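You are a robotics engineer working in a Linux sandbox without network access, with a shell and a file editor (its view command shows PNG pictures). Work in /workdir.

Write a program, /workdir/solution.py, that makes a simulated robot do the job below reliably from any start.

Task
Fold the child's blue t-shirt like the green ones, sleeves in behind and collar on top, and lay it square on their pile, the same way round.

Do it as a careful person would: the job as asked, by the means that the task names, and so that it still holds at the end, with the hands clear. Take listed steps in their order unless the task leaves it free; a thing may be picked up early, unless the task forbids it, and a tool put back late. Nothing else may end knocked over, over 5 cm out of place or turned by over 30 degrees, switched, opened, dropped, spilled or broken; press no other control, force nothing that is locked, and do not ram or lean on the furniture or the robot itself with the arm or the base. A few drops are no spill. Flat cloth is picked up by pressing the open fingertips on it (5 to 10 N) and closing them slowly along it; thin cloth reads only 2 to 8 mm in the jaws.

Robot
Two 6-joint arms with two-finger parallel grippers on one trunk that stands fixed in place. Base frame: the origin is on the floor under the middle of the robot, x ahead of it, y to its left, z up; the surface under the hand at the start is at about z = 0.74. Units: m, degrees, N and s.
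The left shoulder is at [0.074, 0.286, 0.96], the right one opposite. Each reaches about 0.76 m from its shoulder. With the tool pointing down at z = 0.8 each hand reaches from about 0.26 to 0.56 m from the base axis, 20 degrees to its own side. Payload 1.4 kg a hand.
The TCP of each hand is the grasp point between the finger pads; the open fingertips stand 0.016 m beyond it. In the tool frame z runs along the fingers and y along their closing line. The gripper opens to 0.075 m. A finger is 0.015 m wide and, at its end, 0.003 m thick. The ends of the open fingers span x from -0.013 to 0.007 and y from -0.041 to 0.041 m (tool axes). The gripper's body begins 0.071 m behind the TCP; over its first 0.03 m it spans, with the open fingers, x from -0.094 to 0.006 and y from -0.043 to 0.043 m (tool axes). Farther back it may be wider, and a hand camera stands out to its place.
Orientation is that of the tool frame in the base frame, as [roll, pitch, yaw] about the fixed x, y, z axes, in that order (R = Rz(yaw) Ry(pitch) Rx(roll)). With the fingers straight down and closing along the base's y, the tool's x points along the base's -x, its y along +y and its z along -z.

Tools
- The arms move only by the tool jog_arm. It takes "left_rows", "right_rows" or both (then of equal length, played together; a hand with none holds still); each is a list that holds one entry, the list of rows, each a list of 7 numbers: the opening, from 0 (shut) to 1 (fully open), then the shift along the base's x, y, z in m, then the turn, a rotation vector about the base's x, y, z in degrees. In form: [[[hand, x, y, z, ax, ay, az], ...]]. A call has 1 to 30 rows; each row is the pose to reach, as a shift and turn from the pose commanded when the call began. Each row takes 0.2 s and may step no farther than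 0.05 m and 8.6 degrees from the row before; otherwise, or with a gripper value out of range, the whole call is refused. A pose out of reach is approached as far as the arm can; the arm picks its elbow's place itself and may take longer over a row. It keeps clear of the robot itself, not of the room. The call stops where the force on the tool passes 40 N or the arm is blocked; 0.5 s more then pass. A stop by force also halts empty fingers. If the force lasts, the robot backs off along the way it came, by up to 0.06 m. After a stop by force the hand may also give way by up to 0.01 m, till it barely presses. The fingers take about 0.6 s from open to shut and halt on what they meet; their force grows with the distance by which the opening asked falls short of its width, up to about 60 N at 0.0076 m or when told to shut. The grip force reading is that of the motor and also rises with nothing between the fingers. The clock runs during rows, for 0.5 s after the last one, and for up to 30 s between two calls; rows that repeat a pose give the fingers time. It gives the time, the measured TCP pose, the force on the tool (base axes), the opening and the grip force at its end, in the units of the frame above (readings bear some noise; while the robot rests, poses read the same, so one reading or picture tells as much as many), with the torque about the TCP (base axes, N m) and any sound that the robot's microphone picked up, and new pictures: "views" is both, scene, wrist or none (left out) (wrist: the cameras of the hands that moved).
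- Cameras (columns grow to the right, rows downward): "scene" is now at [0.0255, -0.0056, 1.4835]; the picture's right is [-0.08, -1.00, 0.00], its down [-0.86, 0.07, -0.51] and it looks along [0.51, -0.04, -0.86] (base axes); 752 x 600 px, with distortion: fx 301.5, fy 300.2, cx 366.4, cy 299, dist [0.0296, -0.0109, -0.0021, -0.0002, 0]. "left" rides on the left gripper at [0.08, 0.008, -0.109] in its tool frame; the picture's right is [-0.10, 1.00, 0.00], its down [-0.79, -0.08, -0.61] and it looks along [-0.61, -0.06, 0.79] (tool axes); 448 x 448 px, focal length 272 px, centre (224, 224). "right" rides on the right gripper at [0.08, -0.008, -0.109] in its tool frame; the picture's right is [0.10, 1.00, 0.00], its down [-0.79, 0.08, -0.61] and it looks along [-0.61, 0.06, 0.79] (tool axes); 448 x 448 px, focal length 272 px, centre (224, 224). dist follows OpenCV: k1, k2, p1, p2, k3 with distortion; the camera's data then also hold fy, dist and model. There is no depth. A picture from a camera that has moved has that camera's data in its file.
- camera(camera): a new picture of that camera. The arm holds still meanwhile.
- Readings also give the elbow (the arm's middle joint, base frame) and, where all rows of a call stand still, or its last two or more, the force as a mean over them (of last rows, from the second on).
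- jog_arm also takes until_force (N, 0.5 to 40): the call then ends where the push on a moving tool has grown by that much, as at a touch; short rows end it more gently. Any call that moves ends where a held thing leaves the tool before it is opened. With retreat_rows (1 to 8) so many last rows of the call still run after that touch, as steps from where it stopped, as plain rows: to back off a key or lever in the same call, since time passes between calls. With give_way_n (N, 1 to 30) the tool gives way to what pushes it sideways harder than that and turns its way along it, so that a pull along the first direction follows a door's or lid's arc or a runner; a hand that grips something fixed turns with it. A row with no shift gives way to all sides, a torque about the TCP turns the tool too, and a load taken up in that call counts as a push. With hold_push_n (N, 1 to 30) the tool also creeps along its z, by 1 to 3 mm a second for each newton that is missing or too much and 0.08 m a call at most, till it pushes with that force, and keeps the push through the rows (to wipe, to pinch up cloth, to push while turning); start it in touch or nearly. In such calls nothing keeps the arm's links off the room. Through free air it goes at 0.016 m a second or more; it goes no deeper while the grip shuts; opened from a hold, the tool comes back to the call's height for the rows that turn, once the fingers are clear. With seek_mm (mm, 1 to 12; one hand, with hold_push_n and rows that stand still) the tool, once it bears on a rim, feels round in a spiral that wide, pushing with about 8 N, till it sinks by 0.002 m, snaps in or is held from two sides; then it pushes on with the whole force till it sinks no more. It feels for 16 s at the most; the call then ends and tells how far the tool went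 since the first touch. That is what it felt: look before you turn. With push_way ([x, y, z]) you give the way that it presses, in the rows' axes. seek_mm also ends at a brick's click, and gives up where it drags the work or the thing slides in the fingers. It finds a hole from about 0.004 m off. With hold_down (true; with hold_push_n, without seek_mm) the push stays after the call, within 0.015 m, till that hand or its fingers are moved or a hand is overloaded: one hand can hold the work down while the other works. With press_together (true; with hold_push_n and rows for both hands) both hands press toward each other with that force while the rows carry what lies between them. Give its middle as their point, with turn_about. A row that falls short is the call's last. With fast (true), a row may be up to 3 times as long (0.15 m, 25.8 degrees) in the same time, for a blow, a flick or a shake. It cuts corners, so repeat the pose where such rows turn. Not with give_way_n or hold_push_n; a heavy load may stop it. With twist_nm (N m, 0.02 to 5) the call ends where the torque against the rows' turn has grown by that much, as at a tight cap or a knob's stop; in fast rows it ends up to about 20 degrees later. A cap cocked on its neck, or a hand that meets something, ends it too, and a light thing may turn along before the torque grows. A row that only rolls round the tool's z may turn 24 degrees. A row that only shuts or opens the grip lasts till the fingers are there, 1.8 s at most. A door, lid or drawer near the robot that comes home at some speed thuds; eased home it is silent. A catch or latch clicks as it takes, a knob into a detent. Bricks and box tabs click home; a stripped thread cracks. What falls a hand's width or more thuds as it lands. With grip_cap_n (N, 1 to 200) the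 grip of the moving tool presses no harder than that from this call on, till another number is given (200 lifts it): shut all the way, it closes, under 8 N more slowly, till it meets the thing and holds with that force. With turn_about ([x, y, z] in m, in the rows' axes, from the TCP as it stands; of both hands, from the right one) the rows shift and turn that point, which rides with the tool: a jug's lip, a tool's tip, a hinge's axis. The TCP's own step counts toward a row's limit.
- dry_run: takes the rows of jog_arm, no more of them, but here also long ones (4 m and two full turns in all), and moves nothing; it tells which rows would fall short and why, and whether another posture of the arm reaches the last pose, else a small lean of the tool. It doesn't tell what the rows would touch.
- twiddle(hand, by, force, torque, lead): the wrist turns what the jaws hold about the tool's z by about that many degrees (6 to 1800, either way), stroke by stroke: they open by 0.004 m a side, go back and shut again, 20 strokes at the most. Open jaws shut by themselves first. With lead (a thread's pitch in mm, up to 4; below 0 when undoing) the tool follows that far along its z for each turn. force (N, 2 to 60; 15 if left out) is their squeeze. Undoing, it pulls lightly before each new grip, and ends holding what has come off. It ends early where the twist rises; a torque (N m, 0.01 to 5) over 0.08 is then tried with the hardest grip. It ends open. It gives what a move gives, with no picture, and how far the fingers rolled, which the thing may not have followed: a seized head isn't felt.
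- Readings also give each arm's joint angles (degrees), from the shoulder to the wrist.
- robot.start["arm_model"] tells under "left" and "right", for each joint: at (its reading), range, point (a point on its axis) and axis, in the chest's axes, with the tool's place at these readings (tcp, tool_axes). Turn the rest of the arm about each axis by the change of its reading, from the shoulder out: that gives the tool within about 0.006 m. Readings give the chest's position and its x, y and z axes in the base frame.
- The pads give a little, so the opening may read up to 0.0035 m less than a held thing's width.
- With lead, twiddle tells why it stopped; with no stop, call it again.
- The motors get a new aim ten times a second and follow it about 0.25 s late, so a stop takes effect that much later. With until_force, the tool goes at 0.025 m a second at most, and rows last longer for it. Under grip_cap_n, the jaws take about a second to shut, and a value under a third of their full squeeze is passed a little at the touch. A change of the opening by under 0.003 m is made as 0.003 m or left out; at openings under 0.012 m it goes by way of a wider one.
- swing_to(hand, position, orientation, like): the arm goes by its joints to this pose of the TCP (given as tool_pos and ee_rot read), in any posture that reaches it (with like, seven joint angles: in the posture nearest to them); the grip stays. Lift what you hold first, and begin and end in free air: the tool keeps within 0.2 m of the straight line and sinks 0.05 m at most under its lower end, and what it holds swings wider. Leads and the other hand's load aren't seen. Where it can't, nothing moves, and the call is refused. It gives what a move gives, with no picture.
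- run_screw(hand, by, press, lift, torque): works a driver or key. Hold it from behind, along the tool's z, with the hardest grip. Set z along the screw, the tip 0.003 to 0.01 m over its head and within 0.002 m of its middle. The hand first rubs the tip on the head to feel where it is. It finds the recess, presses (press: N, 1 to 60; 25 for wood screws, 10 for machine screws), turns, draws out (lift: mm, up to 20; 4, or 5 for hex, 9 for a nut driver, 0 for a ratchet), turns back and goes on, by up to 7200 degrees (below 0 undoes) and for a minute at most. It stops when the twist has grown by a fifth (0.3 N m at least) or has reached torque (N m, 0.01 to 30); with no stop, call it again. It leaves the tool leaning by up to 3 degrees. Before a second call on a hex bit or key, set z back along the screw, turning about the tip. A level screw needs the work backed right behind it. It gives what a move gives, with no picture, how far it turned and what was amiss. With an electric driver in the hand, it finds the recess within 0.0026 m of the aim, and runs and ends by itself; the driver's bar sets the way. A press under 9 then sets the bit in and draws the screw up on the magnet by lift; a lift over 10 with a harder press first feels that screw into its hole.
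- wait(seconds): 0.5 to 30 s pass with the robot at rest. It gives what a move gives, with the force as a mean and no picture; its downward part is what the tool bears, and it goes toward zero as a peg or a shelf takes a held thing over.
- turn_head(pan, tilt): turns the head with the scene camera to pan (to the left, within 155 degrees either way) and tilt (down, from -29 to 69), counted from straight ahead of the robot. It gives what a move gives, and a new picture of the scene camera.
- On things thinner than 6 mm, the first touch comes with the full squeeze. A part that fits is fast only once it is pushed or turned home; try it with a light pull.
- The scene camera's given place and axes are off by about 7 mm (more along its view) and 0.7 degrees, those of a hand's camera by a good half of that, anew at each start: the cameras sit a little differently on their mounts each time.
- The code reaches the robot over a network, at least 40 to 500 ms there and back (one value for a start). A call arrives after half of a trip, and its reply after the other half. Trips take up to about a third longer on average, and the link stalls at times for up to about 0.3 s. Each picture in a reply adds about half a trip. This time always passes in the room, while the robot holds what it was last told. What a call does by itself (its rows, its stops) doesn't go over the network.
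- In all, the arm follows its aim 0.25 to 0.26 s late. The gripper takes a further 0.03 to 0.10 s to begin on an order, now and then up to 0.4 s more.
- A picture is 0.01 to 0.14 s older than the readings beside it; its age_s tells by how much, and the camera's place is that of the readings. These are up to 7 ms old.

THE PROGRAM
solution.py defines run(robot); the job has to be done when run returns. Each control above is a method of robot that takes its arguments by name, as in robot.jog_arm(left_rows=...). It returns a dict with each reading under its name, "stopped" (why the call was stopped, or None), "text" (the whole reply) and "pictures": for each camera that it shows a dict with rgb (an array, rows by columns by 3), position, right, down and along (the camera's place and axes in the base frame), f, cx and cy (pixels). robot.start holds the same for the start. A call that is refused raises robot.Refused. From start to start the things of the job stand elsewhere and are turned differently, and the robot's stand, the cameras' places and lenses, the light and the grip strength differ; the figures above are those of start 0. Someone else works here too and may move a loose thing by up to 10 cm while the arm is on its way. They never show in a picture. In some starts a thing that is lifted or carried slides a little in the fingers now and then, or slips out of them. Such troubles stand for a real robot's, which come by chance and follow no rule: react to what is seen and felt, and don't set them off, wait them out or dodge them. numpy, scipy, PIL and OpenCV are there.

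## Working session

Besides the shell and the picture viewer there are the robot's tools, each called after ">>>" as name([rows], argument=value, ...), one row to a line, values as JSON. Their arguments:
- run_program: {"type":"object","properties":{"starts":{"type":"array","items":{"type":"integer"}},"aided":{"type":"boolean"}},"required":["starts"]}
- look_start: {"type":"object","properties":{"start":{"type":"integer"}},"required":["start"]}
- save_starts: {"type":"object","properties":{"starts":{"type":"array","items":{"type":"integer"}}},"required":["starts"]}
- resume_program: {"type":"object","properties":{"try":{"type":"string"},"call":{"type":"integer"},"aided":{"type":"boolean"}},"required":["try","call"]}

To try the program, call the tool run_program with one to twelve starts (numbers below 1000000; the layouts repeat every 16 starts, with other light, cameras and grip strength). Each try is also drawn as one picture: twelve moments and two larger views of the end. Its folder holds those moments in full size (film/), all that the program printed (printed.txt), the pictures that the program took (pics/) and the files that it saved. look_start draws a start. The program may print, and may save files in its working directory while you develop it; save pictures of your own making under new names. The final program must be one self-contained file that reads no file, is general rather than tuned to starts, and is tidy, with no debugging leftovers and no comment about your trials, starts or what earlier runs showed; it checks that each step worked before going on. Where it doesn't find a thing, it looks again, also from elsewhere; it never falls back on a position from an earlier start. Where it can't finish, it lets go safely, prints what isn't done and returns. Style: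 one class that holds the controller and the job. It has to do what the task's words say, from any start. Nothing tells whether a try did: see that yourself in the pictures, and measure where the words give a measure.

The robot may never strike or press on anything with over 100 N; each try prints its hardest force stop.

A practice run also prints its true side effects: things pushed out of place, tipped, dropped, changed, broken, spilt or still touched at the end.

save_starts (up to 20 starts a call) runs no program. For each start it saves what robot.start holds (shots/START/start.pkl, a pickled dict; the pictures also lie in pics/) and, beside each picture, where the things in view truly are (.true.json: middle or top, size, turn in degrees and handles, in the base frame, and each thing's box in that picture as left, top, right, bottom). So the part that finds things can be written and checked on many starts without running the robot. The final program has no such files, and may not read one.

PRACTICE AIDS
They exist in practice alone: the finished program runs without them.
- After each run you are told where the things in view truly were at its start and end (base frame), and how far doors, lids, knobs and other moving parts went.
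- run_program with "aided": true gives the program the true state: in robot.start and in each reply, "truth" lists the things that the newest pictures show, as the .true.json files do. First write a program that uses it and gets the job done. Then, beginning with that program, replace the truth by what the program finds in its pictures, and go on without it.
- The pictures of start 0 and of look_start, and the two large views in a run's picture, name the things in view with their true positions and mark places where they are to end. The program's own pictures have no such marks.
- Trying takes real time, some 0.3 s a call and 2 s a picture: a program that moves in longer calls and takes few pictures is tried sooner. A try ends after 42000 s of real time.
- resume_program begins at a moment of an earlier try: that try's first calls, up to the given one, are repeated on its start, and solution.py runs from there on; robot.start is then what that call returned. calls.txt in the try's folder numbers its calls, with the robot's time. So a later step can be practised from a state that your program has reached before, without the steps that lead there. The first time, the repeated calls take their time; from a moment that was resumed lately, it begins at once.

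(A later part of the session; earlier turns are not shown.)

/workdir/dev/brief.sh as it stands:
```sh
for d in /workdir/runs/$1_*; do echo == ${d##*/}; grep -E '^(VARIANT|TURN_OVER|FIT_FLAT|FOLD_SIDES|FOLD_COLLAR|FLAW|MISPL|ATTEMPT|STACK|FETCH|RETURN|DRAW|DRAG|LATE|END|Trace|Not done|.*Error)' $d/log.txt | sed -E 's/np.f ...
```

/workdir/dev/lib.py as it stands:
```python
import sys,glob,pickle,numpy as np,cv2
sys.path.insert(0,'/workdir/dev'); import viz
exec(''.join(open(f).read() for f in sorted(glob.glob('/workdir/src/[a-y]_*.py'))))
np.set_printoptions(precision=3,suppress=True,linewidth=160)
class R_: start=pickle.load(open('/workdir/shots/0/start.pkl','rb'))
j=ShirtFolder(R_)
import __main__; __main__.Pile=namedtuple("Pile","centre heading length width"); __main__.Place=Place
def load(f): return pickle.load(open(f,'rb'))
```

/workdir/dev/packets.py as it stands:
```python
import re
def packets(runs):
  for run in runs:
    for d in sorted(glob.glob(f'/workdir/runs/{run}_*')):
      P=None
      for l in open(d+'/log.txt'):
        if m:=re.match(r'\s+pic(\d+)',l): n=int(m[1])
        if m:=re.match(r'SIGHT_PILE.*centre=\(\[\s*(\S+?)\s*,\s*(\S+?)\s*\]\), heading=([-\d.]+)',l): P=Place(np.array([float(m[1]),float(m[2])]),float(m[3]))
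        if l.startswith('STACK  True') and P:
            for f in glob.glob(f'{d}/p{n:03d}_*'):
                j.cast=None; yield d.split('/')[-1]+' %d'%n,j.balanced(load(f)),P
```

>>> run_program(starts=[364,365,366,367,368,369,370,372,373,389,375,377], aided=true)

```text
start 364: the program ran to its end; ended at 827 s after 336 calls; force stops 0; side effects: none; picture: runs/067_start364/film.png
truly, at the start (base frame, m): blue t-shirt middle [0.433, -0.046, 0.766], its own corners (two of the hem, then the upper outer ends) [[0.452, -0.049, 0.741], [0.407, 0.0, 0.741], [0.378, 0.031, 0.745], [0.513, -0.105, 0.741]], the middle of its top edge [0.409, 0.066, 0.741], 24% lying open; folded green t-shirt middle [0.536, -0.441, 0.771], turned -117.0 degrees; folded green t-shirt middle [0.534, -0.432, 0.75], turned -120.0 degrees
truly, at the end (base frame, m): blue t-shirt middle [0.507, -0.436, 0.797], its own corners (two of the hem, then the upper outer ends) [[0.553, -0.506, 0.786], [0.549, -0.523, 0.798], [0.536, -0.461, 0.794], [0.506, -0.44, 0.807]], the middle of its top edge [0.601, -0.503, 0.785], 27% lying open; folded green t-shirt middle [0.525, -0.441, 0.771], turned -129.0 degrees; folded green t-shirt middle [0.523, -0.437, 0.75], turned -128.0 degrees

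start 365: the program ran to its end; ended at 625 s after 279 calls; force stops 0; side effects: none; picture: runs/067_start365/film.png
truly, at the start (base frame, m): blue t-shirt middle [0.436, 0.221, 0.766], its own corners (two of the hem, then the upper outer ends) [[0.451, 0.21, 0.741], [0.434, 0.275, 0.741], [0.423, 0.316, 0.745], [0.478, 0.132, 0.741]], the middle of its top edge [0.468, 0.332, 0.741], 24% lying open; folded green t-shirt middle [0.538, -0.224, 0.771], turned -66.0 degrees; folded green t-shirt middle [0.535, -0.222, 0.75], turned -69.0 degrees
truly, at the end (base frame, m): blue t-shirt middle [0.493, -0.244, 0.798], its own corners (two of the hem, then the upper outer ends) [[0.573, -0.21, 0.785], [0.552, -0.207, 0.79], [0.46, -0.206, 0.799], [0.546, -0.28, 0.807]], the middle of its top edge [0.588, -0.176, 0.785], 25% lying open

start 366: the program ran to its end; ended at 428 s after 209 calls; force stops 0; side effects: none; picture: runs/067_start366/film.png
truly, at the start (base frame, m): blue t-shirt middle [0.441, -0.004, 0.766], its own corners (two of the hem, then the upper outer ends) [[0.458, -0.014, 0.741], [0.434, 0.049, 0.741], [0.419, 0.088, 0.745], [0.494, -0.088, 0.741]], the middle of its top edge [0.461, 0.109, 0.741], 24% lying open; folded green t-shirt middle [0.424, -0.464, 0.771], turned -77.0 degrees; folded green t-shirt middle [0.423, -0.455, 0.75], turned -80.0 degrees
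truly, at the end (base frame, m): blue t-shirt middle [0.416, -0.47, 0.797], its own corners (two of the hem, then the upper outer ends) [[0.484, -0.489, 0.791], [0.494, -0.454, 0.798], [0.412, -0.418, 0.792], [0.467, -0.481, 0.817]], the middle of its top edge [0.534, -0.443, 0.783], 25% lying open; folded green t-shirt middle [0.429, -0.463, 0.771], turned -75.0 degrees; folded green t-shirt middle [0.429, -0.453, 0.75], turned -78.0 degrees

start 367: the program ran to its end; ended at 441 s after 215 calls; force stops 0; side effects: none; picture: runs/067_start367/film.png
truly, at the start (base frame, m): blue t-shirt middle [0.456, -0.132, 0.766], its own corners (two of the hem, then the upper outer ends) [[0.472, -0.142, 0.741], [0.45, -0.079, 0.741], [0.437, -0.039, 0.745], [0.505, -0.218, 0.741]], the middle of its top edge [0.48, -0.02, 0.741], 24% lying open; folded green t-shirt middle [0.498, -0.471, 0.771], turned -72.0 degrees; folded green t-shirt middle [0.496, -0.465, 0.75], turned -74.0 degrees
truly, at the end (base frame, m): blue t-shirt middle [0.462, -0.474, 0.797], its own corners (two of the hem, then the upper outer ends) [[0.536, -0.453, 0.785], [0.519, -0.461, 0.797], [0.486, -0.468, 0.789], [0.449, -0.447, 0.799]], the middle of its top edge [0.577, -0.42, 0.783], 29% lying open; folded green t-shirt middle [0.482, -0.469, 0.771], turned -70.0 degrees; folded green t-shirt middle [0.479, -0.46, 0.75], turned -70.0 degrees

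start 368: the program ran to its end; ended at 495 s after 234 calls; force stops 0; side effects: none; picture: runs/067_start368/film.png
truly, at the start (base frame, m): blue t-shirt middle [0.461, -0.023, 0.766], its own corners (two of the hem, then the upper outer ends) [[0.478, -0.031, 0.741], [0.449, 0.029, 0.741], [0.431, 0.067, 0.745], [0.52, -0.102, 0.741]], the middle of its top edge [0.471, 0.092, 0.741], 24% lying open; folded green t-shirt middle [0.497, -0.509, 0.771], turned -76.0 degrees; folded green t-shirt middle [0.496, -0.5, 0.75], turned -78.0 degrees
truly, at the end (base frame, m): blue t-shirt middle [0.47, -0.523, 0.797], its own corners (two of the hem, then the upper outer ends) [[0.555, -0.511, 0.794], [0.528, -0.504, 0.806], [0.465, -0.564, 0.804], [0.495, -0.547, 0.805]], the middle of its top edge [0.579, -0.466, 0.783], 28% lying open; folded green t-shirt middle [0.492, -0.512, 0.771], turned -71.0 degrees; folded green t-shirt middle [0.489, -0.504, 0.75], turned -71.0 degrees

start 369: the program ran to its end; ended at 799 s after 356 calls; force stops 0; side effects: none; picture: runs/067_start369/film.png
truly, at the start (base frame, m): blue t-shirt middle [0.412, -0.279, 0.766], its own corners (two of the hem, then the upper outer ends) [[0.421, -0.296, 0.741], [0.435, -0.23, 0.741], [0.443, -0.189, 0.745], [0.412, -0.378, 0.741]], the middle of its top edge [0.49, -0.194, 0.741], 24% lying open; folded green t-shirt middle [0.137, -0.625, 0.771], turned -134.0 degrees; folded green t-shirt middle [0.138, -0.622, 0.75], turned -137.0 degrees
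truly, at the end (base frame, m): blue t-shirt middle [0.149, -0.623, 0.796], its own corners (two of the hem, then the upper outer ends) [[0.152, -0.681, 0.79], [0.159, -0.703, 0.787], [0.152, -0.654, 0.811], [0.127, -0.603, 0.804]], the middle of its top edge [0.22, -0.716, 0.783], 29% lying open; folded green t-shirt middle [0.156, -0.638, 0.771], turned -145.0 degrees; folded green t-shirt middle [0.16, -0.644, 0.75], turned -145.0 degrees

start 370: the program ran to its end; ended at 482 s after 208 calls; force stops 0; side effects: none; picture: runs/067_start370/film.png
truly, at the start (base frame, m): blue t-shirt middle [0.554, -0.13, 0.766], its own corners (two of the hem, then the upper outer ends) [[0.568, -0.143, 0.741], [0.559, -0.077, 0.741], [0.553, -0.035, 0.745], [0.586, -0.224, 0.741]], the middle of its top edge [0.599, -0.024, 0.741], 24% lying open; folded green t-shirt middle [0.497, -0.482, 0.771], turned -81.0 degrees; folded green t-shirt middle [0.497, -0.474, 0.75], turned -84.0 degrees
truly, at the end (base frame, m): blue t-shirt middle [0.476, -0.486, 0.798], its own corners (two of the hem, then the upper outer ends) [[0.551, -0.48, 0.789], [0.552, -0.48, 0.797], [0.5, -0.546, 0.798], [0.468, -0.47, 0.797]], the middle of its top edge [0.581, -0.447, 0.786], 25% lying open; folded green t-shirt middle [0.502, -0.481, 0.771], turned -71.0 degrees; folded green t-shirt middle [0.501, -0.475, 0.75], turned -74.0 degrees

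start 372: the program ran to its end; ended at 839 s after 380 calls; force stops 0; side effects: none; picture: runs/067_start372/film.png
truly, at the start (base frame, m): blue t-shirt middle [0.497, 0.095, 0.766], its own corners (two of the hem, then the upper outer ends) [[0.516, 0.095, 0.741], [0.462, 0.136, 0.741], [0.429, 0.161, 0.745], [0.586, 0.051, 0.741]], the middle of its top edge [0.453, 0.201, 0.741], 24% lying open; folded green t-shirt middle [0.49, -0.297, 0.771], turned -93.0 degrees; folded green t-shirt middle [0.488, -0.296, 0.75], turned -96.0 degrees
truly, at the end (base frame, m): blue t-shirt middle [0.453, -0.295, 0.797], its own corners (two of the hem, then the upper outer ends) [[0.515, -0.311, 0.787], [0.519, -0.294, 0.796], [0.461, -0.259, 0.807], [0.47, -0.358, 0.806]], the middle of its top edge [0.577, -0.287, 0.783], 26% lying open; folded green t-shirt middle [0.472, -0.29, 0.771], turned -93.0 degrees; folded green t-shirt middle [0.472, -0.29, 0.75], turned -92.0 degrees

start 373: the program ran to its end; ended at 852 s after 327 calls; force stops 0; side effects: guest pile was pushed out of place; picture: runs/067_start373/film.png
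truly, at the start (base frame, m): blue t-shirt middle [0.461, 0.237, 0.766], its own corners (two of the hem, then the upper outer ends) [[0.477, 0.247, 0.741], [0.411, 0.257, 0.741], [0.369, 0.263, 0.745], [0.56, 0.242, 0.741]], the middle of its top edge [0.372, 0.31, 0.741], 24% lying open; folded green t-shirt middle [0.667, -0.056, 0.771], turned -16.0 degrees
truly, at the end (base frame, m): blue t-shirt middle [0.627, -0.023, 0.797], its own corners (two of the hem, then the upper outer ends) [[0.66, 0.058, 0.789], [0.694, 0.02, 0.8], [0.607, 0.005, 0.802], [0.671, -0.041, 0.807]], the middle of its top edge [0.675, 0.088, 0.789], 26% lying open

start 389: the program ran to its end; ended at 802 s after 445 calls; force stops 0; side effects: guest tee on the floor; guest pile was pushed out of place; picture: runs/067_start389/film.png
truly, at the start (base frame, m): blue t-shirt middle [0.461, 0.237, 0.766], its own corners (two of the hem, then the upper outer ends) [[0.477, 0.247, 0.741], [0.411, 0.257, 0.741], [0.369, 0.263, 0.745], [0.56, 0.242, 0.741]], the middle of its top edge [0.372, 0.31, 0.741], 24% lying open; folded green t-shirt middle [0.667, -0.056, 0.771], turned -16.0 degrees
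truly, at the end (base frame, m): blue t-shirt middle [0.327, -0.407, 0.019], its own corners (two of the hem, then the upper outer ends) [[0.27, -0.517, 0.002], [0.177, -0.507, 0.007], [0.28, -0.362, 0.047], [0.305, -0.435, 0.017]], the middle of its top edge [0.464, -0.326, 0.01], 30% lying open; folded green t-shirt middle [0.539, 0.586, 0.771], turned -101.0 degrees; folded green t-shirt middle [0.533, 0.584, 0.75], turned -99.0 degrees

start 375: the program ran to its end; ended at 480 s after 226 calls; force stops 0; side effects: none; picture: runs/067_start375/film.png
truly, at the start (base frame, m): blue t-shirt middle [0.445, -0.035, 0.766], its own corners (two of the hem, then the upper outer ends) [[0.462, -0.044, 0.741], [0.435, 0.018, 0.741], [0.417, 0.056, 0.745], [0.503, -0.116, 0.741]], the middle of its top edge [0.458, 0.079, 0.741], 24% lying open; folded green t-shirt middle [0.48, -0.357, 0.771], turned -86.0 degrees; folded green t-shirt middle [0.481, -0.352, 0.75], turned -89.0 degrees
truly, at the end (base frame, m): blue t-shirt middle [0.442, -0.374, 0.798], its own corners (two of the hem, then the upper outer ends) [[0.519, -0.351, 0.797], [0.53, -0.375, 0.796], [0.439, -0.334, 0.803], [0.495, -0.392, 0.814]], the middle of its top edge [0.56, -0.352, 0.783], 25% lying open; folded green t-shirt middle [0.463, -0.359, 0.771], turned -75.0 degrees; folded green t-shirt middle [0.463, -0.35, 0.75], turned -77.0 degrees

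start 377: the program ran to its end; ended at 327 s after 171 calls; force stops 0; side effects: none; picture: runs/067_start377/film.png
truly, at the start (base frame, m): blue t-shirt middle [0.454, -0.022, 0.766], its own corners (two of the hem, then the upper outer ends) [[0.472, -0.027, 0.741], [0.432, 0.027, 0.741], [0.407, 0.06, 0.745], [0.527, -0.089, 0.741]], the middle of its top edge [0.442, 0.092, 0.741], 24% lying open; folded green t-shirt middle [0.462, -0.37, 0.771], turned -86.0 degrees; folded green t-shirt middle [0.462, -0.365, 0.75], turned -89.0 degrees
truly, at the end (base frame, m): blue t-shirt middle [0.424, -0.394, 0.798], its own corners (two of the hem, then the upper outer ends) [[0.499, -0.41, 0.79], [0.506, -0.373, 0.793], [0.414, -0.431, 0.793], [0.448, -0.453, 0.793]], the middle of its top edge [0.536, -0.368, 0.783], 25% lying open; folded green t-shirt middle [0.443, -0.378, 0.771], turned -82.0 degrees; folded green t-shirt middle [0.444, -0.37, 0.75], turned -84.0 degrees
```

```bash
cd /workdir; bash dev/brief.sh 067; python tmp/g2.py 067; python dev/viz.py 6 270 'runs/067_start389/p*_spread*'
```

```text
== 067_start364
VARIANT 1 . turned laid [1.74] . laid [0.80] FOLD_SIDES (421, 2) FOLD_COLLAR 4.54 FLAW 1.44 ATTEMPT None . . . laid [0.84] FOLD_SIDES (414, 2) FOLD_COLLAR 1.27 FLAW 0.63 FETCH_PILE True DRAW_ON True STACK True MIS 0.76 FLAW 0.66 RETURN_PILE True ATTEMPT 0.76 RETURN_PILE True END Place(centre=([ 0.52, -0.43]), heading=-38.05) Place(centre=([ 0.53, -0.43]), heading=-26.13) MIS 0.66 

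== 067_start365
VARIANT 1 . . . . . . turned laid [2.05] . laid [0.84] FOLD_SIDES (423, 2) FOLD_COLLAR 2.10 FLAW 1.05 FETCH_PILE True DRAW_ON True STACK True MIS 0.35 FLAW 0.59 RETURN_PILE True ATTEMPT 0.59 RETURN_PILE True END Place(centre=([ 0.52 , -0.22]), heading=38.25) Place(centre=([ 0.54, -0.21]), heading=23.25) MIS 0.36 

== 067_start366
VARIANT 1 . turned laid [2.29] . laid [0.52] FOLD_SIDES (401, 2) FOLD_COLLAR -0.05 FLAW 0.61 FETCH_PILE True DRAW_ON True STACK True MIS 0.36 FLAW 0.62 RETURN_PILE True ATTEMPT 0.62 RETURN_PILE True END Place(centre=([ 0.41, -0.47]), heading=15.97) Place(centre=([ 0.41, -0.47]), heading=10.19) MIS 0.35 

== 067_start367
VARIANT 0 . . . turned laid [1.78] . laid [0.70] FOLD_SIDES (332, 2) FOLD_COLLAR 3.51 FLAW 0.62 FETCH_PILE True DRAW_ON True STACK True MIS 0.45 FLAW 0.61 RETURN_PILE True ATTEMPT 0.61 RETURN_PILE True END Place(centre=([ 0.48 , -0.47]), heading=21.01) Place(centre=([ 0.49, -0.47]), heading=16.65) MIS 0.27 

== 067_start368
VARIANT 0 . . laid [2.46] . laid [1.15] . laid [0.67] FOLD_SIDES (409, 2) FOLD_COLLAR -2.63 FLAW 0.71 FETCH_PILE True DRAW_ON True STACK True MIS 0.34 FLAW 0.64 RETURN_PILE True ATTEMPT 0.64 RETURN_PILE True END Place(centre=([ 0.48, -0.51]), heading=23.36) Place(centre=([ 0.48, -0.50]), heading=12.46) MIS 0.27 

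== 067_start369
VARIANT 0 . turned laid [2.83] . . . . . turned laid [1.72] . laid [0.61] FOLD_SIDES (331, 2) FOLD_COLLAR 36.03 FLAW 1.02 FETCH_PILE True DRAW_ON True STACK True MIS 0.72 FLAW 0.95 RETURN_PILE True ATTEMPT 0.95 RETURN_PILE True END Place(centre=([ 0.16, -0.63]), heading=-56.87) Place(centre=([ 0.14, -0.61]), heading=-44.01) MIS 0.78 

== 067_start370
VARIANT 1 . turned laid [1.88] . laid [0.56] FOLD_SIDES (321, 2) FOLD_COLLAR 0.09 FLAW 0.90 FETCH_PILE True DRAW_ON True STACK True MIS 0.44 FLAW 0.75 RETURN_PILE True ATTEMPT 0.75 RETURN_PILE True END Place(centre=([ 0.49, -0.48]), heading=21.28) Place(centre=([ 0.49 , -0.48]), heading=6.87) MIS 0.50 

== 067_start372
VARIANT 1 . . . turned laid [2.30] . laid [1.13] . laid [0.75] FOLD_SIDES (328, 2) FOLD_COLLAR -3.85 FLAW 0.74 FETCH_PILE True DRAW_ON True STACK True MIS 1.25 FLAW 0.66 ATTEMPT None DRAG_IN None . . . . laid [0.66] FOLD_SIDES (335, 2) FOLD_COLLAR -0.17 FLAW 0.58 FETCH_PILE True DRAW_ON True STACK True MIS 0.37 FLAW 0.65 RETURN_PILE True ATTEMPT 0.65 RETURN_PILE True END Place(centre=([ 0.47, -0.28]), heading=2.01) Place(centre=([ 0.49, -0.29]), heading=-1.64) MIS 0.48 

== 067_start373
VARIANT 0 . . . . . laid [2.30] . laid [0.81] FOLD_SIDES (301, 2) FOLD_COLLAR -24.25 FLAW 0.98 FETCH_PILE True DRAW_ON True STACK True MIS 0.43 FLAW 0.73 RETURN_PILE False ATTEMPT 0.73 RETURN_PILE False Not done: the pile is not back in its place END Place(centre=([0.62, 0.01]), heading=66.94) Place(centre=([ 0.66, -0.04]), heading=75.94) MIS 0.65 

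== 067_start375
VARIANT 1 . . . turned laid [2.11] . laid [0.81] FOLD_SIDES (402, 2) FOLD_COLLAR 3.02 FLAW 0.87 FETCH_PILE True DRAW_ON True STACK True MIS 0.46 FLAW 0.75 RETURN_PILE True ATTEMPT 0.75 RETURN_PILE True END Place(centre=([ 0.46, -0.35]), heading=15.73) Place(centre=([ 0.48, -0.35]), heading=2.50) MIS 0.58 

== 067_start377
VARIANT 1 . turned laid [0.57] FOLD_SIDES (399, 2) FOLD_COLLAR -1.49 FLAW 1.15 FETCH_PILE True DRAW_ON True STACK True MIS 0.60 FLAW 0.83 RETURN_PILE True ATTEMPT 0.83 RETURN_PILE True END Place(centre=([ 0.43, -0.38]), heading=10.32) Place(centre=([ 0.45, -0.37]), heading=2.44) MIS 0.76 

== 067_start389
VARIANT 1 . . laid [2.28] . . . laid [0.40] FOLD_SIDES (290, 2) FOLD_COLLAR -20.17 FLAW 0.74 FETCH_PILE True DRAW_ON True STACK True MIS 1.18 FLAW 0.59 ATTEMPT None DRAG_IN None . . . . DRAG_IN None . DRAG_IN None . DRAG_IN None . DRAG_IN None . DRAG_IN None . DRAG_IN None . DRAG_IN None . DRAG_IN None . DRAG_IN None . DRAG_IN None . DRAG_IN None . DRAG_IN None . DRAG_IN None . DRAG_IN None . ATTEMPT None DRAG_IN None . DRAG_IN None . DRAG_IN None . DRAG_IN None . DRAG_IN None . DRAG_IN None . DRAG_IN None . DRAG_IN None . DRAG_IN None . DRAG_IN None . DRAG_IN None . DRAG_IN None . DRAG_IN None . DRAG_IN None . DRAG_IN None . DRAG_IN None . DRAG_IN None . DRAG_IN None . ATTEMPT None DRAG_IN None . DRAG_IN None . DRAG_IN None . DRAG_IN None . DRAG_IN None . DRAG_IN None . DRAG_IN None . DRAG_IN None . DRAG_IN None . DRAG_IN None . DRAG_IN None . DRAG_IN None . DRAG_IN None . DRAG_IN None . DRAG_IN None . DRAG_IN None . DRAG_IN None . DRAG_IN None . ATTEMPT None DRAG_IN None . DRAG_IN None . DRAG_IN None . DRAG_IN None . DRAG_IN None . DRAG_IN None . DRAG_IN None . DRAG_IN None . DRAG_IN None . DRAG_IN None . DRAG_IN None . DRAG_IN None .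 DRAG_IN None . DRAG_IN None . DRAG_IN None . DRAG_IN None . DRAG_IN None . DRAG_IN None . ATTEMPT None LATE 

067_start364 87 green [ 103.   92. -113.  178.  178.  174.  180.] blue [ 104.   96. -113.  191.  188.  176.  193.] neck [103.  -9.] hem [67. 74.]
067_start365 78 green [ 101.   92. -114.  178.  179.  176.  180.] blue [ 102.   91. -111.  164.  169.  177.  179.] neck [89. -2.] hem [57. 43.]
067_start366 61 green [ 101.   93. -124.  178.  177.  174.  179.] blue [ 106.  104. -108.  164.  167.  170.  173.] neck [108.  -2.] hem [49. 66.]
067_start367 67 green [  98.   90. -114.  173.  175.  170.  175.] blue [ 106.  100. -115.  187.  191.  187.  196.] neck [101.  20.] hem [52. 34.]
067_start368 67 green [  99.   91. -125.  177.  174.  172.  177.] blue [ 102.   95. -116.  183.  187.  186.  191.] neck [100.  18.] hem [63. 40.]
067_start370 61 green [ 101.   92. -125.  177.  175.  172.  177.] blue [  99.   86. -116.  178.  182.  182.  186.] neck [91.  8.] hem [52. 54.]
067_start372 76 green [ 103.   93. -124.  180.  177.  170.  180.] blue [ 103.  103. -113.  188.  193.  181.  199.] neck [100. -30.] hem [53. 50.]
067_start372 115 green [ 102.   93. -124.  178.  176.  169.  178.] blue [ 108.  103. -114.  171.  173.  172.  176.] neck [105.   1.] hem [43. 47.]
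067_start375 69 green [  99.   91. -114.  177.  177.  175.  179.] blue [ 102.   89. -120.  168.  168.  167.  178.] neck [ 91. -16.] hem [52. 56.]
067_start377 54 green [ 102.   93. -115.  178.  179.  176.  180.] blue [ 104.   90. -120.  153.  159.  168.  170.] neck [97.  1.] hem [54. 66.]
067 mean [ 101.   92. -119.  178.  177.  173.  179.] [ 104.   95. -115.  175.  178.  177.  184.   98.] [ 2.  6.  4. 12. 11.  7. 10.  6.]
```

View /workdir/tmp/r.png

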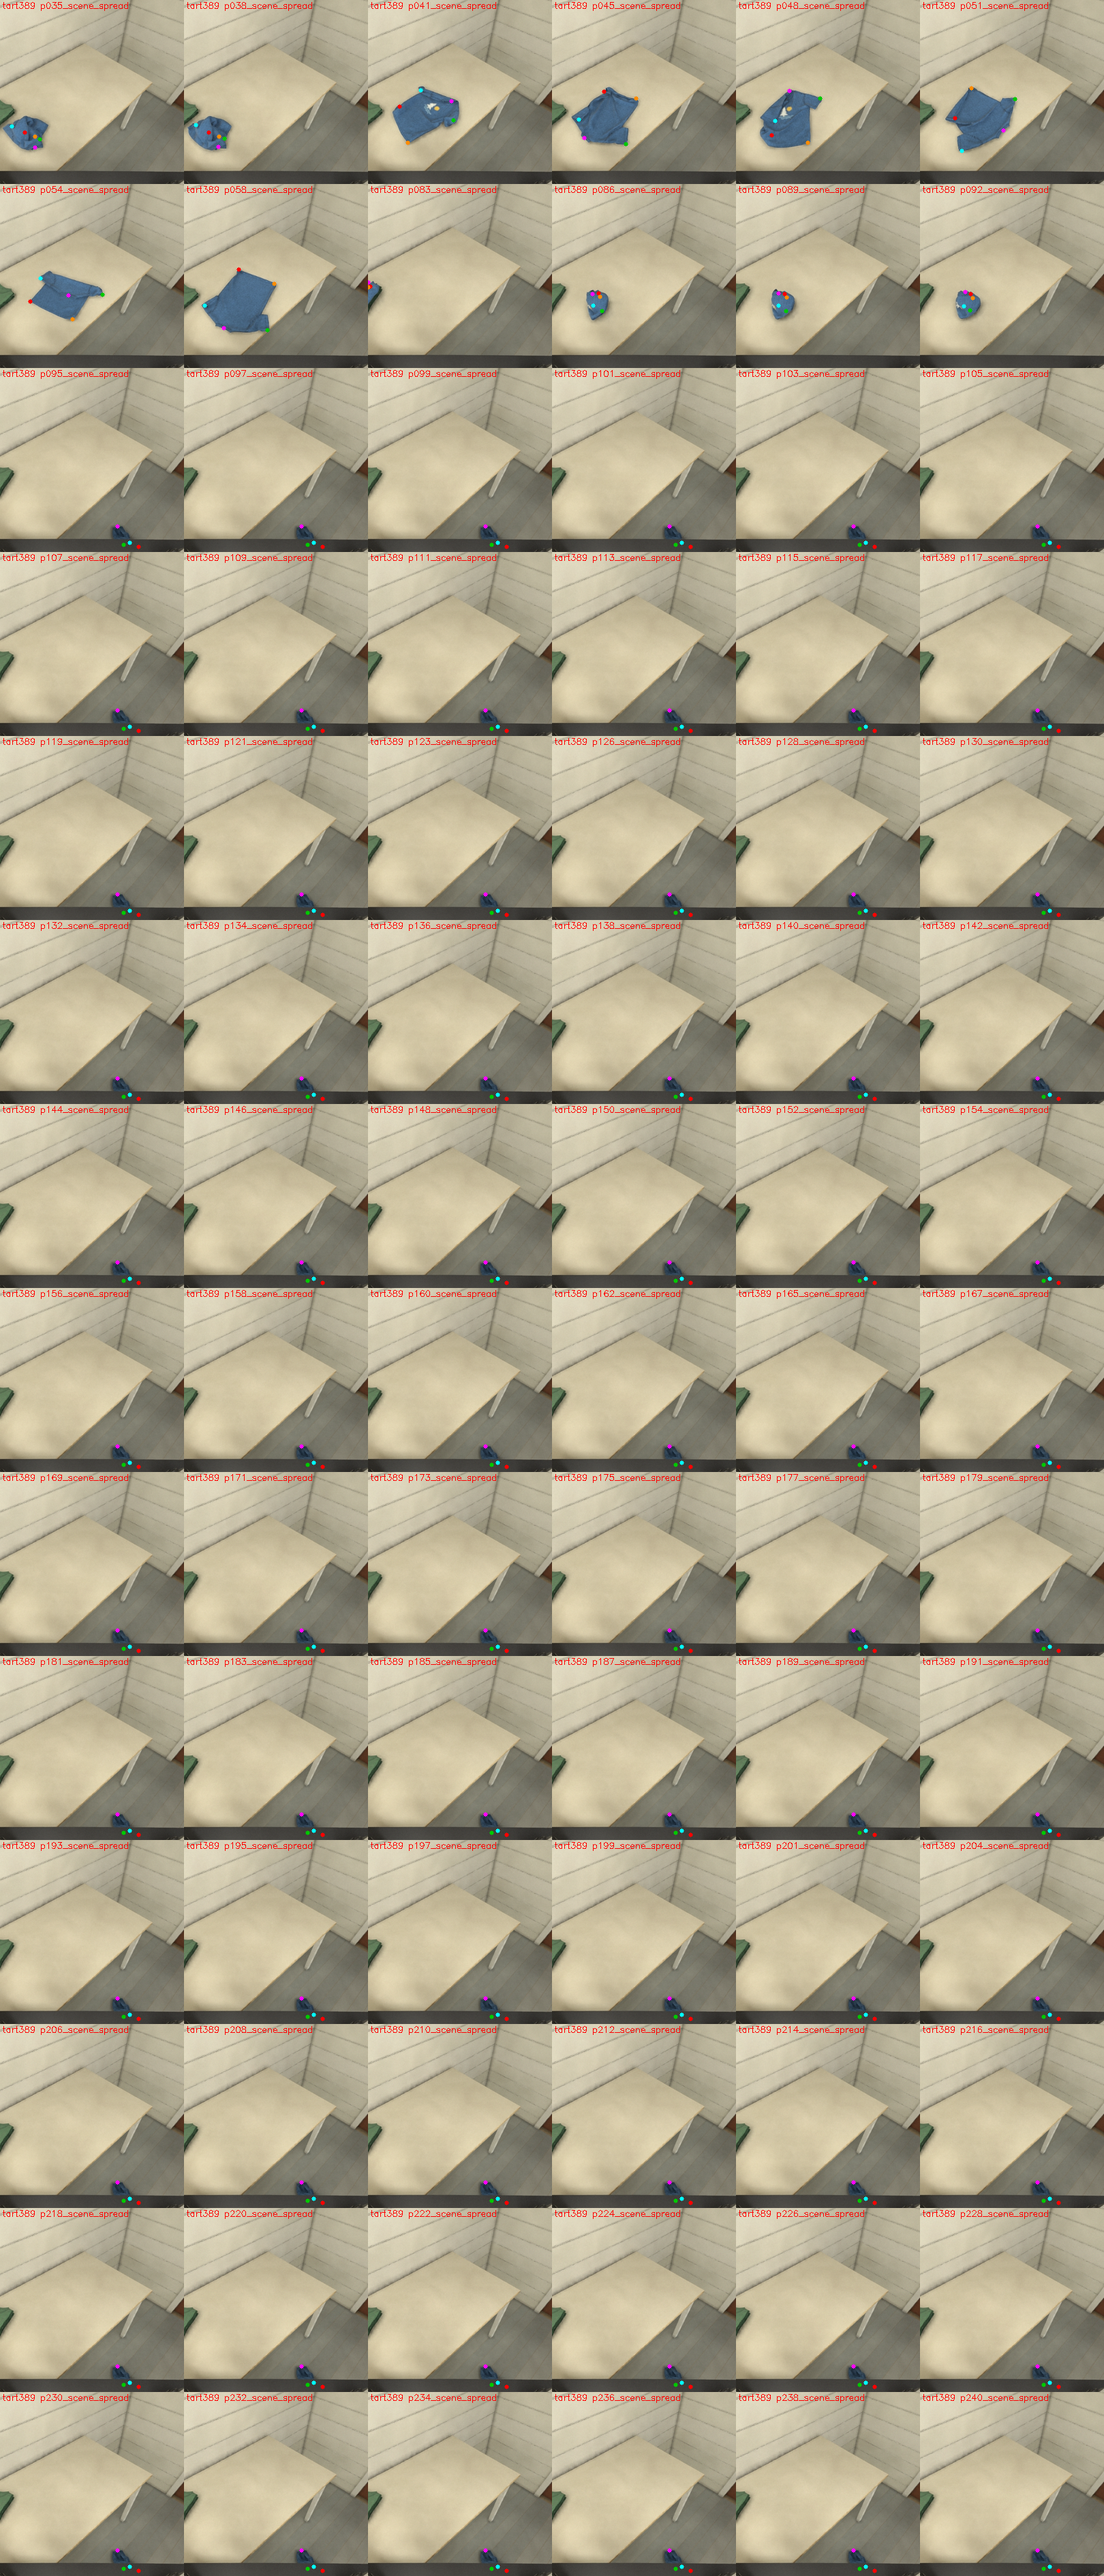

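```bash
cd /workdir; sed -n '/pic83 /,/pic95 /p' runs/067_start389/log.txt | cut -c1-230; grep TABLE runs/067_start389/log.txt
```

```text
   pic83 truth [[0.589, 0.536, 0.795], [0.576, 0.539, 0.803], [0.473, 0.535, 0.795], [0.52, 0.561, 0.819], [0.626, 0.566, 0.786]] 0.27 0.824 [([0.539, 0.586], -11.0), ([0.533, 0.584], -9.0)]
pinch<drag_in t=562.7 w=2872 |l [0.6   0.619 0.803] e[-2  2  1] F[-2  0  1] w45.1
pinch<drag_in t=566.6 w=2924 |l [0.597 0.622 0.795] e[ 9 13 26] F[-3 -1  1] w3.8
drag_in<g t=570.8 w=2972 |l [0.434 0.151 1.098] e[ 1  1 -2] F[ 4 -1  2] w3.5
put_down<drag_in t=572.1 w=2982 |r [ 0.199 -0.549  0.988] e[-1  1 -2] F[0 0 0] w37.8
put_down<drag_in t=575.6 w=3016 |l [0.534 0.328 0.773] e[ 1 -2  3] F[12  0 -1] w3.5
let_go<put_down t=580.0 w=3048 |l [0.201 0.548 0.975] e[ 1 -2 -5] F[2 3 0] w37.4
DRAG_IN  None
TURN_OVER  None
   pic85 truth [[0.527, 0.244, 0.807], [0.495, 0.23, 0.815], [0.434, 0.223, 0.751], [0.443, 0.264, 0.802], [0.521, 0.278, 0.808]] 0.14 0.828 [([0.539, 0.586], -11.0), ([0.533, 0.584], -9.0)]
SIGHT_PILE  Place(centre=([0.536, 0.589]), heading=-9.150)
   pic86 truth [[0.527, 0.244, 0.807], [0.495, 0.23, 0.815], [0.434, 0.223, 0.751], [0.443, 0.264, 0.802], [0.521, 0.278, 0.808]] 0.14 0.828 [([0.539, 0.586], -11.0), ([0.533, 0.584], -9.0)]
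   plan [0.595 0.277] [0.384 0.274] True [4, 3] [0.074, 0.06]
pinch<hang t=587.4 w=3055 |l [0.568 0.289 0.827] e[-1  0  1] F[-12   2  -1] w37.4 |r [0.382 0.231 0.828] e[-3 -5  2] F[ -7 -11   0] w37.8
pinch<hang t=588.8 w=3061 |l [0.584 0.279 0.762] e[-1  1  2] F[0 0 0] w37.4 |r [0.392 0.27  0.766] e[-1  1  6] F[-5 -6  2] w37.8
pinch<hang t=592.7 w=3099 |l [0.573 0.28  0.741] e[ 3  2 11] F[ 7 -1  2] w0.0 |r [0.398 0.273 0.758] e[14 18 32] F[-4 -4  4] w5.6
put_down<hang t=594.0 w=3111 |l [0.572 0.279 0.742] e[2 0 2] F[-2  0  0] w38.1
rest<put_down t=599.5 w=3163 |l [0.216 0.537 0.972] e[-1  0 -3] F[-2 -4 -3] w38.1
rest<put_down t=600.4 w=3173 |l [0.2   0.549 0.978] e[ 0 -1 -2] F[ 1  0 -2] w38.1
let_go<put_down t=606.9 w=3207 |r [ 0.199 -0.55   0.976] e[-1  0 -4] F[-1  4 -3] w37.8
TURN_OVER  None
   pic88 truth [[0.529, 0.231, 0.802], [0.499, 0.215, 0.805], [0.437, 0.224, 0.75], [0.444, 0.255, 0.798], [0.526, 0.266, 0.81]] 0.14 0.832 [([0.539, 0.586], -11.0), ([0.533, 0.584], -9.0)]
SIGHT_PILE  Place(centre=([0.536, 0.589]), heading=-8.441)
   pic89 truth [[0.529, 0.231, 0.802], [0.499, 0.215, 0.805], [0.437, 0.224, 0.75], [0.444, 0.255, 0.798], [0.526, 0.266, 0.81]] 0.14 0.832 [([0.539, 0.586], -11.0), ([0.533, 0.584], -9.0)]
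   plan [0.603 0.319] [0.39  0.275] True [4, 3] [0.093, 0.058]
pinch<hang t=614.5 w=3219 |l [0.581 0.312 0.762] e[ 0 -1  2] F[-5  0  2] w49.0 |r [0.4   0.27  0.765] e[4 3 5] F[-2 -2  2] w48.6
pinch<hang t=618.3 w=3259 |l [0.565 0.312 0.742] e[ 0  0 14] F[ 0 -1  5] w0.0 |r [0.403 0.27  0.757] e[17 19 35] F[1 0 4] w3.8
put_down<hang t=619.6 w=3272 |l [0.569 0.312 0.743] e[4 0 6] F[4 1 0] w38.1
rest<put_down t=624.7 w=3320 |l [0.2   0.551 0.98 ] e[0 1 0] F[1 2 2] w38.1
let_go<put_down t=631.2 w=3350 |r [ 0.2   -0.548  0.979] e[ 0  2 -1] F[-1  4 -4] w38.1
TURN_OVER  None
   pic91 truth [[0.531, 0.221, 0.795], [0.499, 0.203, 0.799], [0.44, 0.223, 0.75], [0.444, 0.248, 0.794], [0.539, 0.254, 0.806]] 0.15 0.83 [([0.539, 0.586], -11.0), ([0.533, 0.584], -9.0)]
SIGHT_PILE  Place(centre=([0.536, 0.589]), heading=-7.839)
   pic92 truth [[0.531, 0.221, 0.795], [0.499, 0.203, 0.799], [0.44, 0.223, 0.75], [0.444, 0.248, 0.794], [0.539, 0.254, 0.806]] 0.15 0.83 [([0.539, 0.586], -11.0), ([0.533, 0.584], -9.0)]
   plan [0.583 0.318] [0.442 0.186] True [4, 2] [0.078, 0.037]
pinch<hang t=638.5 w=3364 |l [0.561 0.293 0.767] e[2 0 7] F[-6  0  2] w59.8 |r [0.45  0.2   0.769] e[3 4 9] F[-1 -1  2] w59.8
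pinch<hang t=642.5 w=3413 |l [0.555 0.29  0.748] e[13 -3 23] F[0 0 7] w2.1 |r [0.452 0.208 0.761] e[18 29 41] F[4 7 3] w8.8
hang<turn_over t=646.2 w=3452 |l [0.395 0.231 1.187] e[ 2  1 -3] F[-3  2 -7] w2.1 |r [0.394 0.07  1.183] e[ 0  0 -7] F[2 2 1] w8.0
tighten<hang t=647.1 w=3461 |l [0.395 0.24  1.188] e[ 1 -2 -2] F[ 2 -1  3] w2.1 |r [0.391 0.059 1.188] e[-3  2 -2] F[-2 -2 -4] w8.0
tighten<hang t=648.0 w=3471 |l [0.394 0.251 1.189] e[ 1 -9 -1] F[ 2 -4  4] w2.1 |r [0.391 0.051 1.185] e[-2 11 -5] F[4 7 4] w8.0
lay_away<turn_over t=654.2 w=3529 |l [0.72  0.207 0.76 ] e[-1 -3  2] F[-16   2   2] w2.1 |r [0.656 0.041 0.764] e[0 7 6] F[-12  -6   3] w8.0
let_go<lay_away t=660.6 w=3573 |l [0.197 0.548 0.982] e[-3 -2  2] F[-2 -5 -4] w17.1 |r [ 0.2   -0.553  0.982] e[ 0 -3  2] F[-1  1 -1] w16.1
TURN_OVER  None
   pic94 truth [[0.27, -0.517, 0.002], [0.177, -0.507, 0.007], [0.281, -0.362, 0.047], [0.305, -0.435, 0.017], [0.464, -0.326, 0.01]] 0.3 0.054 [([0.539, 0.586], -11.0), ([0.533, 0.584], -9.0)]
SIGHT_PILE  Place(centre=([0.536, 0.59 ]), heading=-7.776)
   pic95 truth [[0.27, -0.517, 0.002], [0.177, -0.507, 0.007], [0.28, -0.362, 0.047], [0.305, -0.435, 0.017], [0.464, -0.326, 0.01]] 0.3 0.054 [([0.539, 0.586], -11.0), ([0.533, 0.584], -9.0)]
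TABLE (44.5, 0.240) [0.313 0.26 ] -20.28
```

```bash
cd /workdir; grep -E 'TABLE|CAL' runs/067_start373/log.txt | cut -c1-300; sed -n '/^STACK  True/,$p' runs/067_start373/log.txt | grep -v -E 'pic[0-9]+ truth|^rest' | cut -c1-190 | head -90
```

```text
CAL [ 6.075  1.34  -9.996 -3.561  0.089  2.463] {'left': ([ 0.405,  0.513, -0.735,  1.372,  0.148,  2.159]), 'right': ([ 0.225,  0.153, -0.271,  0.112, -0.098, -0.897])}
TABLE (45.0, 0.239) [0.313 0.26 ] -20.28
STACK  True
MISPLACEMENT  0.43337575666427014
FLAW  0.7303953051239132
SIGHT_PILE  Place(centre=([0.387, 0.249]), heading=-18.118)
push_pile<g t=646.8 w=2832 |l [0.376 0.397 0.823] e[0 3 1] F[-1  0  2] w74.4
push_pile<g t=652.7 w=2839 |l [0.365 0.364 0.753] e[ 0  3 -1] F[2 1 0] w74.4
push_pile<g t=654.9 w=2855 |l [0.35  0.346 0.751] e[ 0  4 -2] F[ 5  4 -3] w74.4
push_pile<g t=657.0 w=2870 |l [0.339 0.325 0.754] e[2 3 0] F[2 2 0] w74.4
push_pile<g t=659.1 w=2886 |l [0.327 0.304 0.75 ] e[ 0  3 -2] F[ 1  1 -1] w74.4
push_pile<g t=661.2 w=2901 |l [0.322 0.282 0.755] e[2 4 1] F[-2  2  2] w74.4
push_pile<g t=663.4 w=2917 |l [0.314 0.258 0.751] e[ 0  2 -1] F[ 4  2 -3] w74.4
push_pile<g t=665.6 w=2932 |l [0.309 0.235 0.752] e[-3  3 -2] F[ 1  2 -2] w74.4
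push_pile<g t=667.7 w=2935 |l [0.3   0.261 0.851] e[-1  0 -2] F[-1  0 -2] w74.4
PUSH_PILE [Place(centre=([ 0.666, -0.049]), heading=75.941)] Place(centre=([0.396, 0.155]), heading=18.072)
SIGHT_PILE  Place(centre=([0.387, 0.152]), heading=18.072)
     dry left hand would fall short: row 16, 17, 18, 19, 20, 21 (row 16: the arm would meet the robot's body; short by 0.026 m and 0.0 degr
     dry left hand would fall short: row 16, 17, 18, 19, 20, 21 (row 16: the arm would meet the robot's body; short by 0.026 m and 0.0 degr
     dry left hand would fall short: row 16, 17, 18, 19, 20, 21 (row 16: the arm would meet the robot's body; short by 0.026 m and 0.0 degr
     dry left hand would fall short: row 16, 17, 18, 19, 20, 21 (row 16: the arm would meet the robot's body; short by 0.026 m and 0.0 degr
     dry left hand would fall short: row 16, 17, 18, 19, 20, 21 (row 16: the arm would meet the robot's body; short by 0.026 m and 0.0 degr
     dry left hand would fall short: row 16, 17, 18, 19, 20, 21 (row 16: the arm would meet the robot's body; short by 0.026 m and 0.0 degr
     dry left hand would fall short: row 16, 17, 18, 19, 20, 21 (row 16: the arm would meet the robot's body; short by 0.026 m and 0.0 degr
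     dry left hand would fall short: row 16, 17, 18, 19, 20, 21 (row 16: the arm would meet the robot's body; short by 0.029 m and 0.0 degr
     dry left hand would fall short: row 16, 17, 18, 19, 20, 21 (row 16: the arm would meet the robot's body; short by 0.026 m and 0.0 degr
push_pile<g t=684.9 w=2951 |l [0.291 0.263 0.822] e[0 0 0] F[2 2 0] w74.4
push_pile<g t=690.6 w=2960 |l [0.301 0.23  0.752] e[-2  0 -2] F[ 3  1 -3] w74.4
push_pile<g t=693.4 w=2989 |l [0.305 0.192 0.755] e[0 1 1] F[2 2 0] w74.4
push_pile<g t=696.2 w=3017 |l [0.319 0.154 0.757] e[6 0 6] F[-2  3  5] w74.4
push_pile<g t=699.0 w=3045 |l [0.339 0.114 0.757] e[12 -3 10] F[-3  4  8] w74.4
push_pile<g t=701.2 w=3057 |l [0.306 0.14  0.844] e[ 0  0 -3] F[ 1 -1 -3] w74.4
PUSH_PILE [Place(centre=([ 0.666, -0.049]), heading=75.941)] Place(centre=([0.436, 0.084]), heading=43.504)
SIGHT_PILE  Place(centre=([0.443, 0.096]), heading=47.504)
push_pile<g t=712.8 w=3065 |r [0.282 0.006 0.902] e[-2  0  0] F[-4 -5 -2] w75.0
push_pile<g t=715.1 w=3067 |r [0.305 0.145 0.823] e[0 0 1] F[0 2 2] w75.0
push_pile<g t=721.0 w=3070 |r [0.328 0.121 0.751] e[-3  0 -3] F[ 1  5 -1] w75.0
push_pile<g t=722.7 w=3074 |r [0.332 0.112 0.753] e[-4  1 -2] F[ 5 13 -3] w75.0
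push_pile<g t=724.3 w=3080 |r [0.337 0.103 0.751] e[-4  2 -4] F[ 2  5 -1] w75.0
push_pile<g t=726.0 w=3088 |r [0.343 0.093 0.752] e[-4  2 -4] F[ 1  7 -1] w75.0
push_pile<g t=727.7 w=3095 |r [0.349 0.084 0.752] e[-4  2 -4] F[1 4 0] w75.0
push_pile<g t=729.4 w=3102 |r [0.356 0.073 0.752] e[-4  1 -4] F[ 3  7 -2] w75.0
push_pile<g t=731.1 w=3110 |r [0.363 0.064 0.753] e[-5  1 -3] F[0 4 0] w75.0
push_pile<g t=733.2 w=3113 |r [0.339 0.075 0.853] e[-1 -1 -3] F[ 0  1 -1] w75.0
PUSH_PILE [Place(centre=([ 0.666, -0.049]), heading=75.941)] Place(centre=([0.481, 0.076]), heading=66.704)
SIGHT_PILE  Place(centre=([0.47 , 0.075]), heading=70.704)
push_pile<g t=748.4 w=3123 |r [ 0.32  -0.051  0.902] e[1 0 0] F[3 4 1] w75.0
push_pile<g t=751.3 w=3125 |r [0.351 0.135 0.826] e[2 1 4] F[1 2 2] w75.0
push_pile<g t=757.2 w=3129 |r [0.381 0.124 0.757] e[0 1 3] F[ 3  7 -2] w75.0
push_pile<g t=760.0 w=3141 |r [0.413 0.11  0.75 ] e[-5  1  1] F[-5 -7  0] w75.0
push_pile<g t=762.6 w=3157 |r [0.448 0.096 0.751] e[-5  2  0] F[-5 -4  1] w75.0
push_pile<g t=765.4 w=3171 |r [0.485 0.082 0.756] e[-4  4  3] F[ 6 10  0] w75.0
push_pile<g t=768.0 w=3189 |r [0.522 0.067 0.757] e[-2  7  8] F[-6 -6  3] w75.0
push_pile<g t=770.6 w=3207 |r [0.555 0.062 0.773] e[-4 19 29] F[-8 -4 10] w75.0
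push_pile<g t=773.3 w=3224 |r [0.589 0.057 0.801] e[-4 32 59] F[-9  0 12] w75.0
push_pile<g t=775.5 w=3241 |r [0.566 0.036 0.84 ] e[ 0 -2 -2] F[ -6 -11   2] w75.0
PUSH_PILE [Place(centre=([ 0.666, -0.049]), heading=75.941)] Place(centre=([ 0.673, -0.037]), heading=61.941)
SIGHT_PILE  Place(centre=([0.627, 0.014]), heading=66.941)
PUSH_PILE [Place(centre=([ 0.666, -0.049]), heading=75.941)] None
SIGHT_PILE  Place(centre=([0.627, 0.013]), heading=66.941)
PUSH_PILE [Place(centre=([ 0.666, -0.049]), heading=75.941)] None
SIGHT_PILE  Place(centre=([0.627, 0.013]), heading=66.941)
PUSH_PILE [Place(centre=([ 0.666, -0.049]), heading=75.941)] None
SIGHT_PILE  Place(centre=([0.627, 0.013]), heading=66.941)
PUSH_PILE [Place(centre=([ 0.666, -0.049]), heading=75.941)] None
SIGHT_PILE  Place(centre=([0.627, 0.013]), heading=66.941)
RETURN_PILE  False
ATTEMPT  0.7303953051239132
SIGHT_PILE  Place(centre=([0.627, 0.014]), heading=67.941)
PUSH_PILE [Place(centre=([ 0.666, -0.049]), heading=75.941)] None
SIGHT_PILE  Place(centre=([0.627, 0.014]), heading=66.941)
PUSH_PILE [Place(centre=([ 0.666, -0.049]), heading=75.941)] None
SIGHT_PILE  Place(centre=([0.627, 0.013]), heading=66.941)
PUSH_PILE [Place(centre=([ 0.666, -0.049]), heading=75.941)] None
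SIGHT_PILE  Place(centre=([0.627, 0.014]), heading=66.941)
PUSH_PILE [Place(centre=([ 0.666, -0.049]), heading=75.941)] None
SIGHT_PILE  Place(centre=([0.627, 0.011]), heading=67.941)
PUSH_PILE [Place(centre=([ 0.666, -0.049]), heading=75.941)] None
SIGHT_PILE  Place(centre=([0.627, 0.013]), heading=67.941)
PUSH_PILE [Place(centre=([ 0.666, -0.049]), heading=75.941)] None
SIGHT_PILE  Place(centre=([0.627, 0.013]), heading=66.941)
PUSH_PILE [Place(centre=([ 0.666, -0.049]), heading=75.941)] None
SIGHT_PILE  Place(centre=([0.627, 0.013]), heading=66.941)
PUSH_PILE [Place(centre=([ 0.666, -0.049]), heading=75.941)] None
SIGHT_PILE  Place(centre=([0.627, 0.013]), heading=66.941)
RETURN_PILE  False
Not done: the pile is not back in its place
END Place(centre=([0.627, 0.013]), heading=66.941) Place(centre=([ 0.666, -0.049]), heading=75.941)
MISPLACEMENT  0.6514911132676557
```

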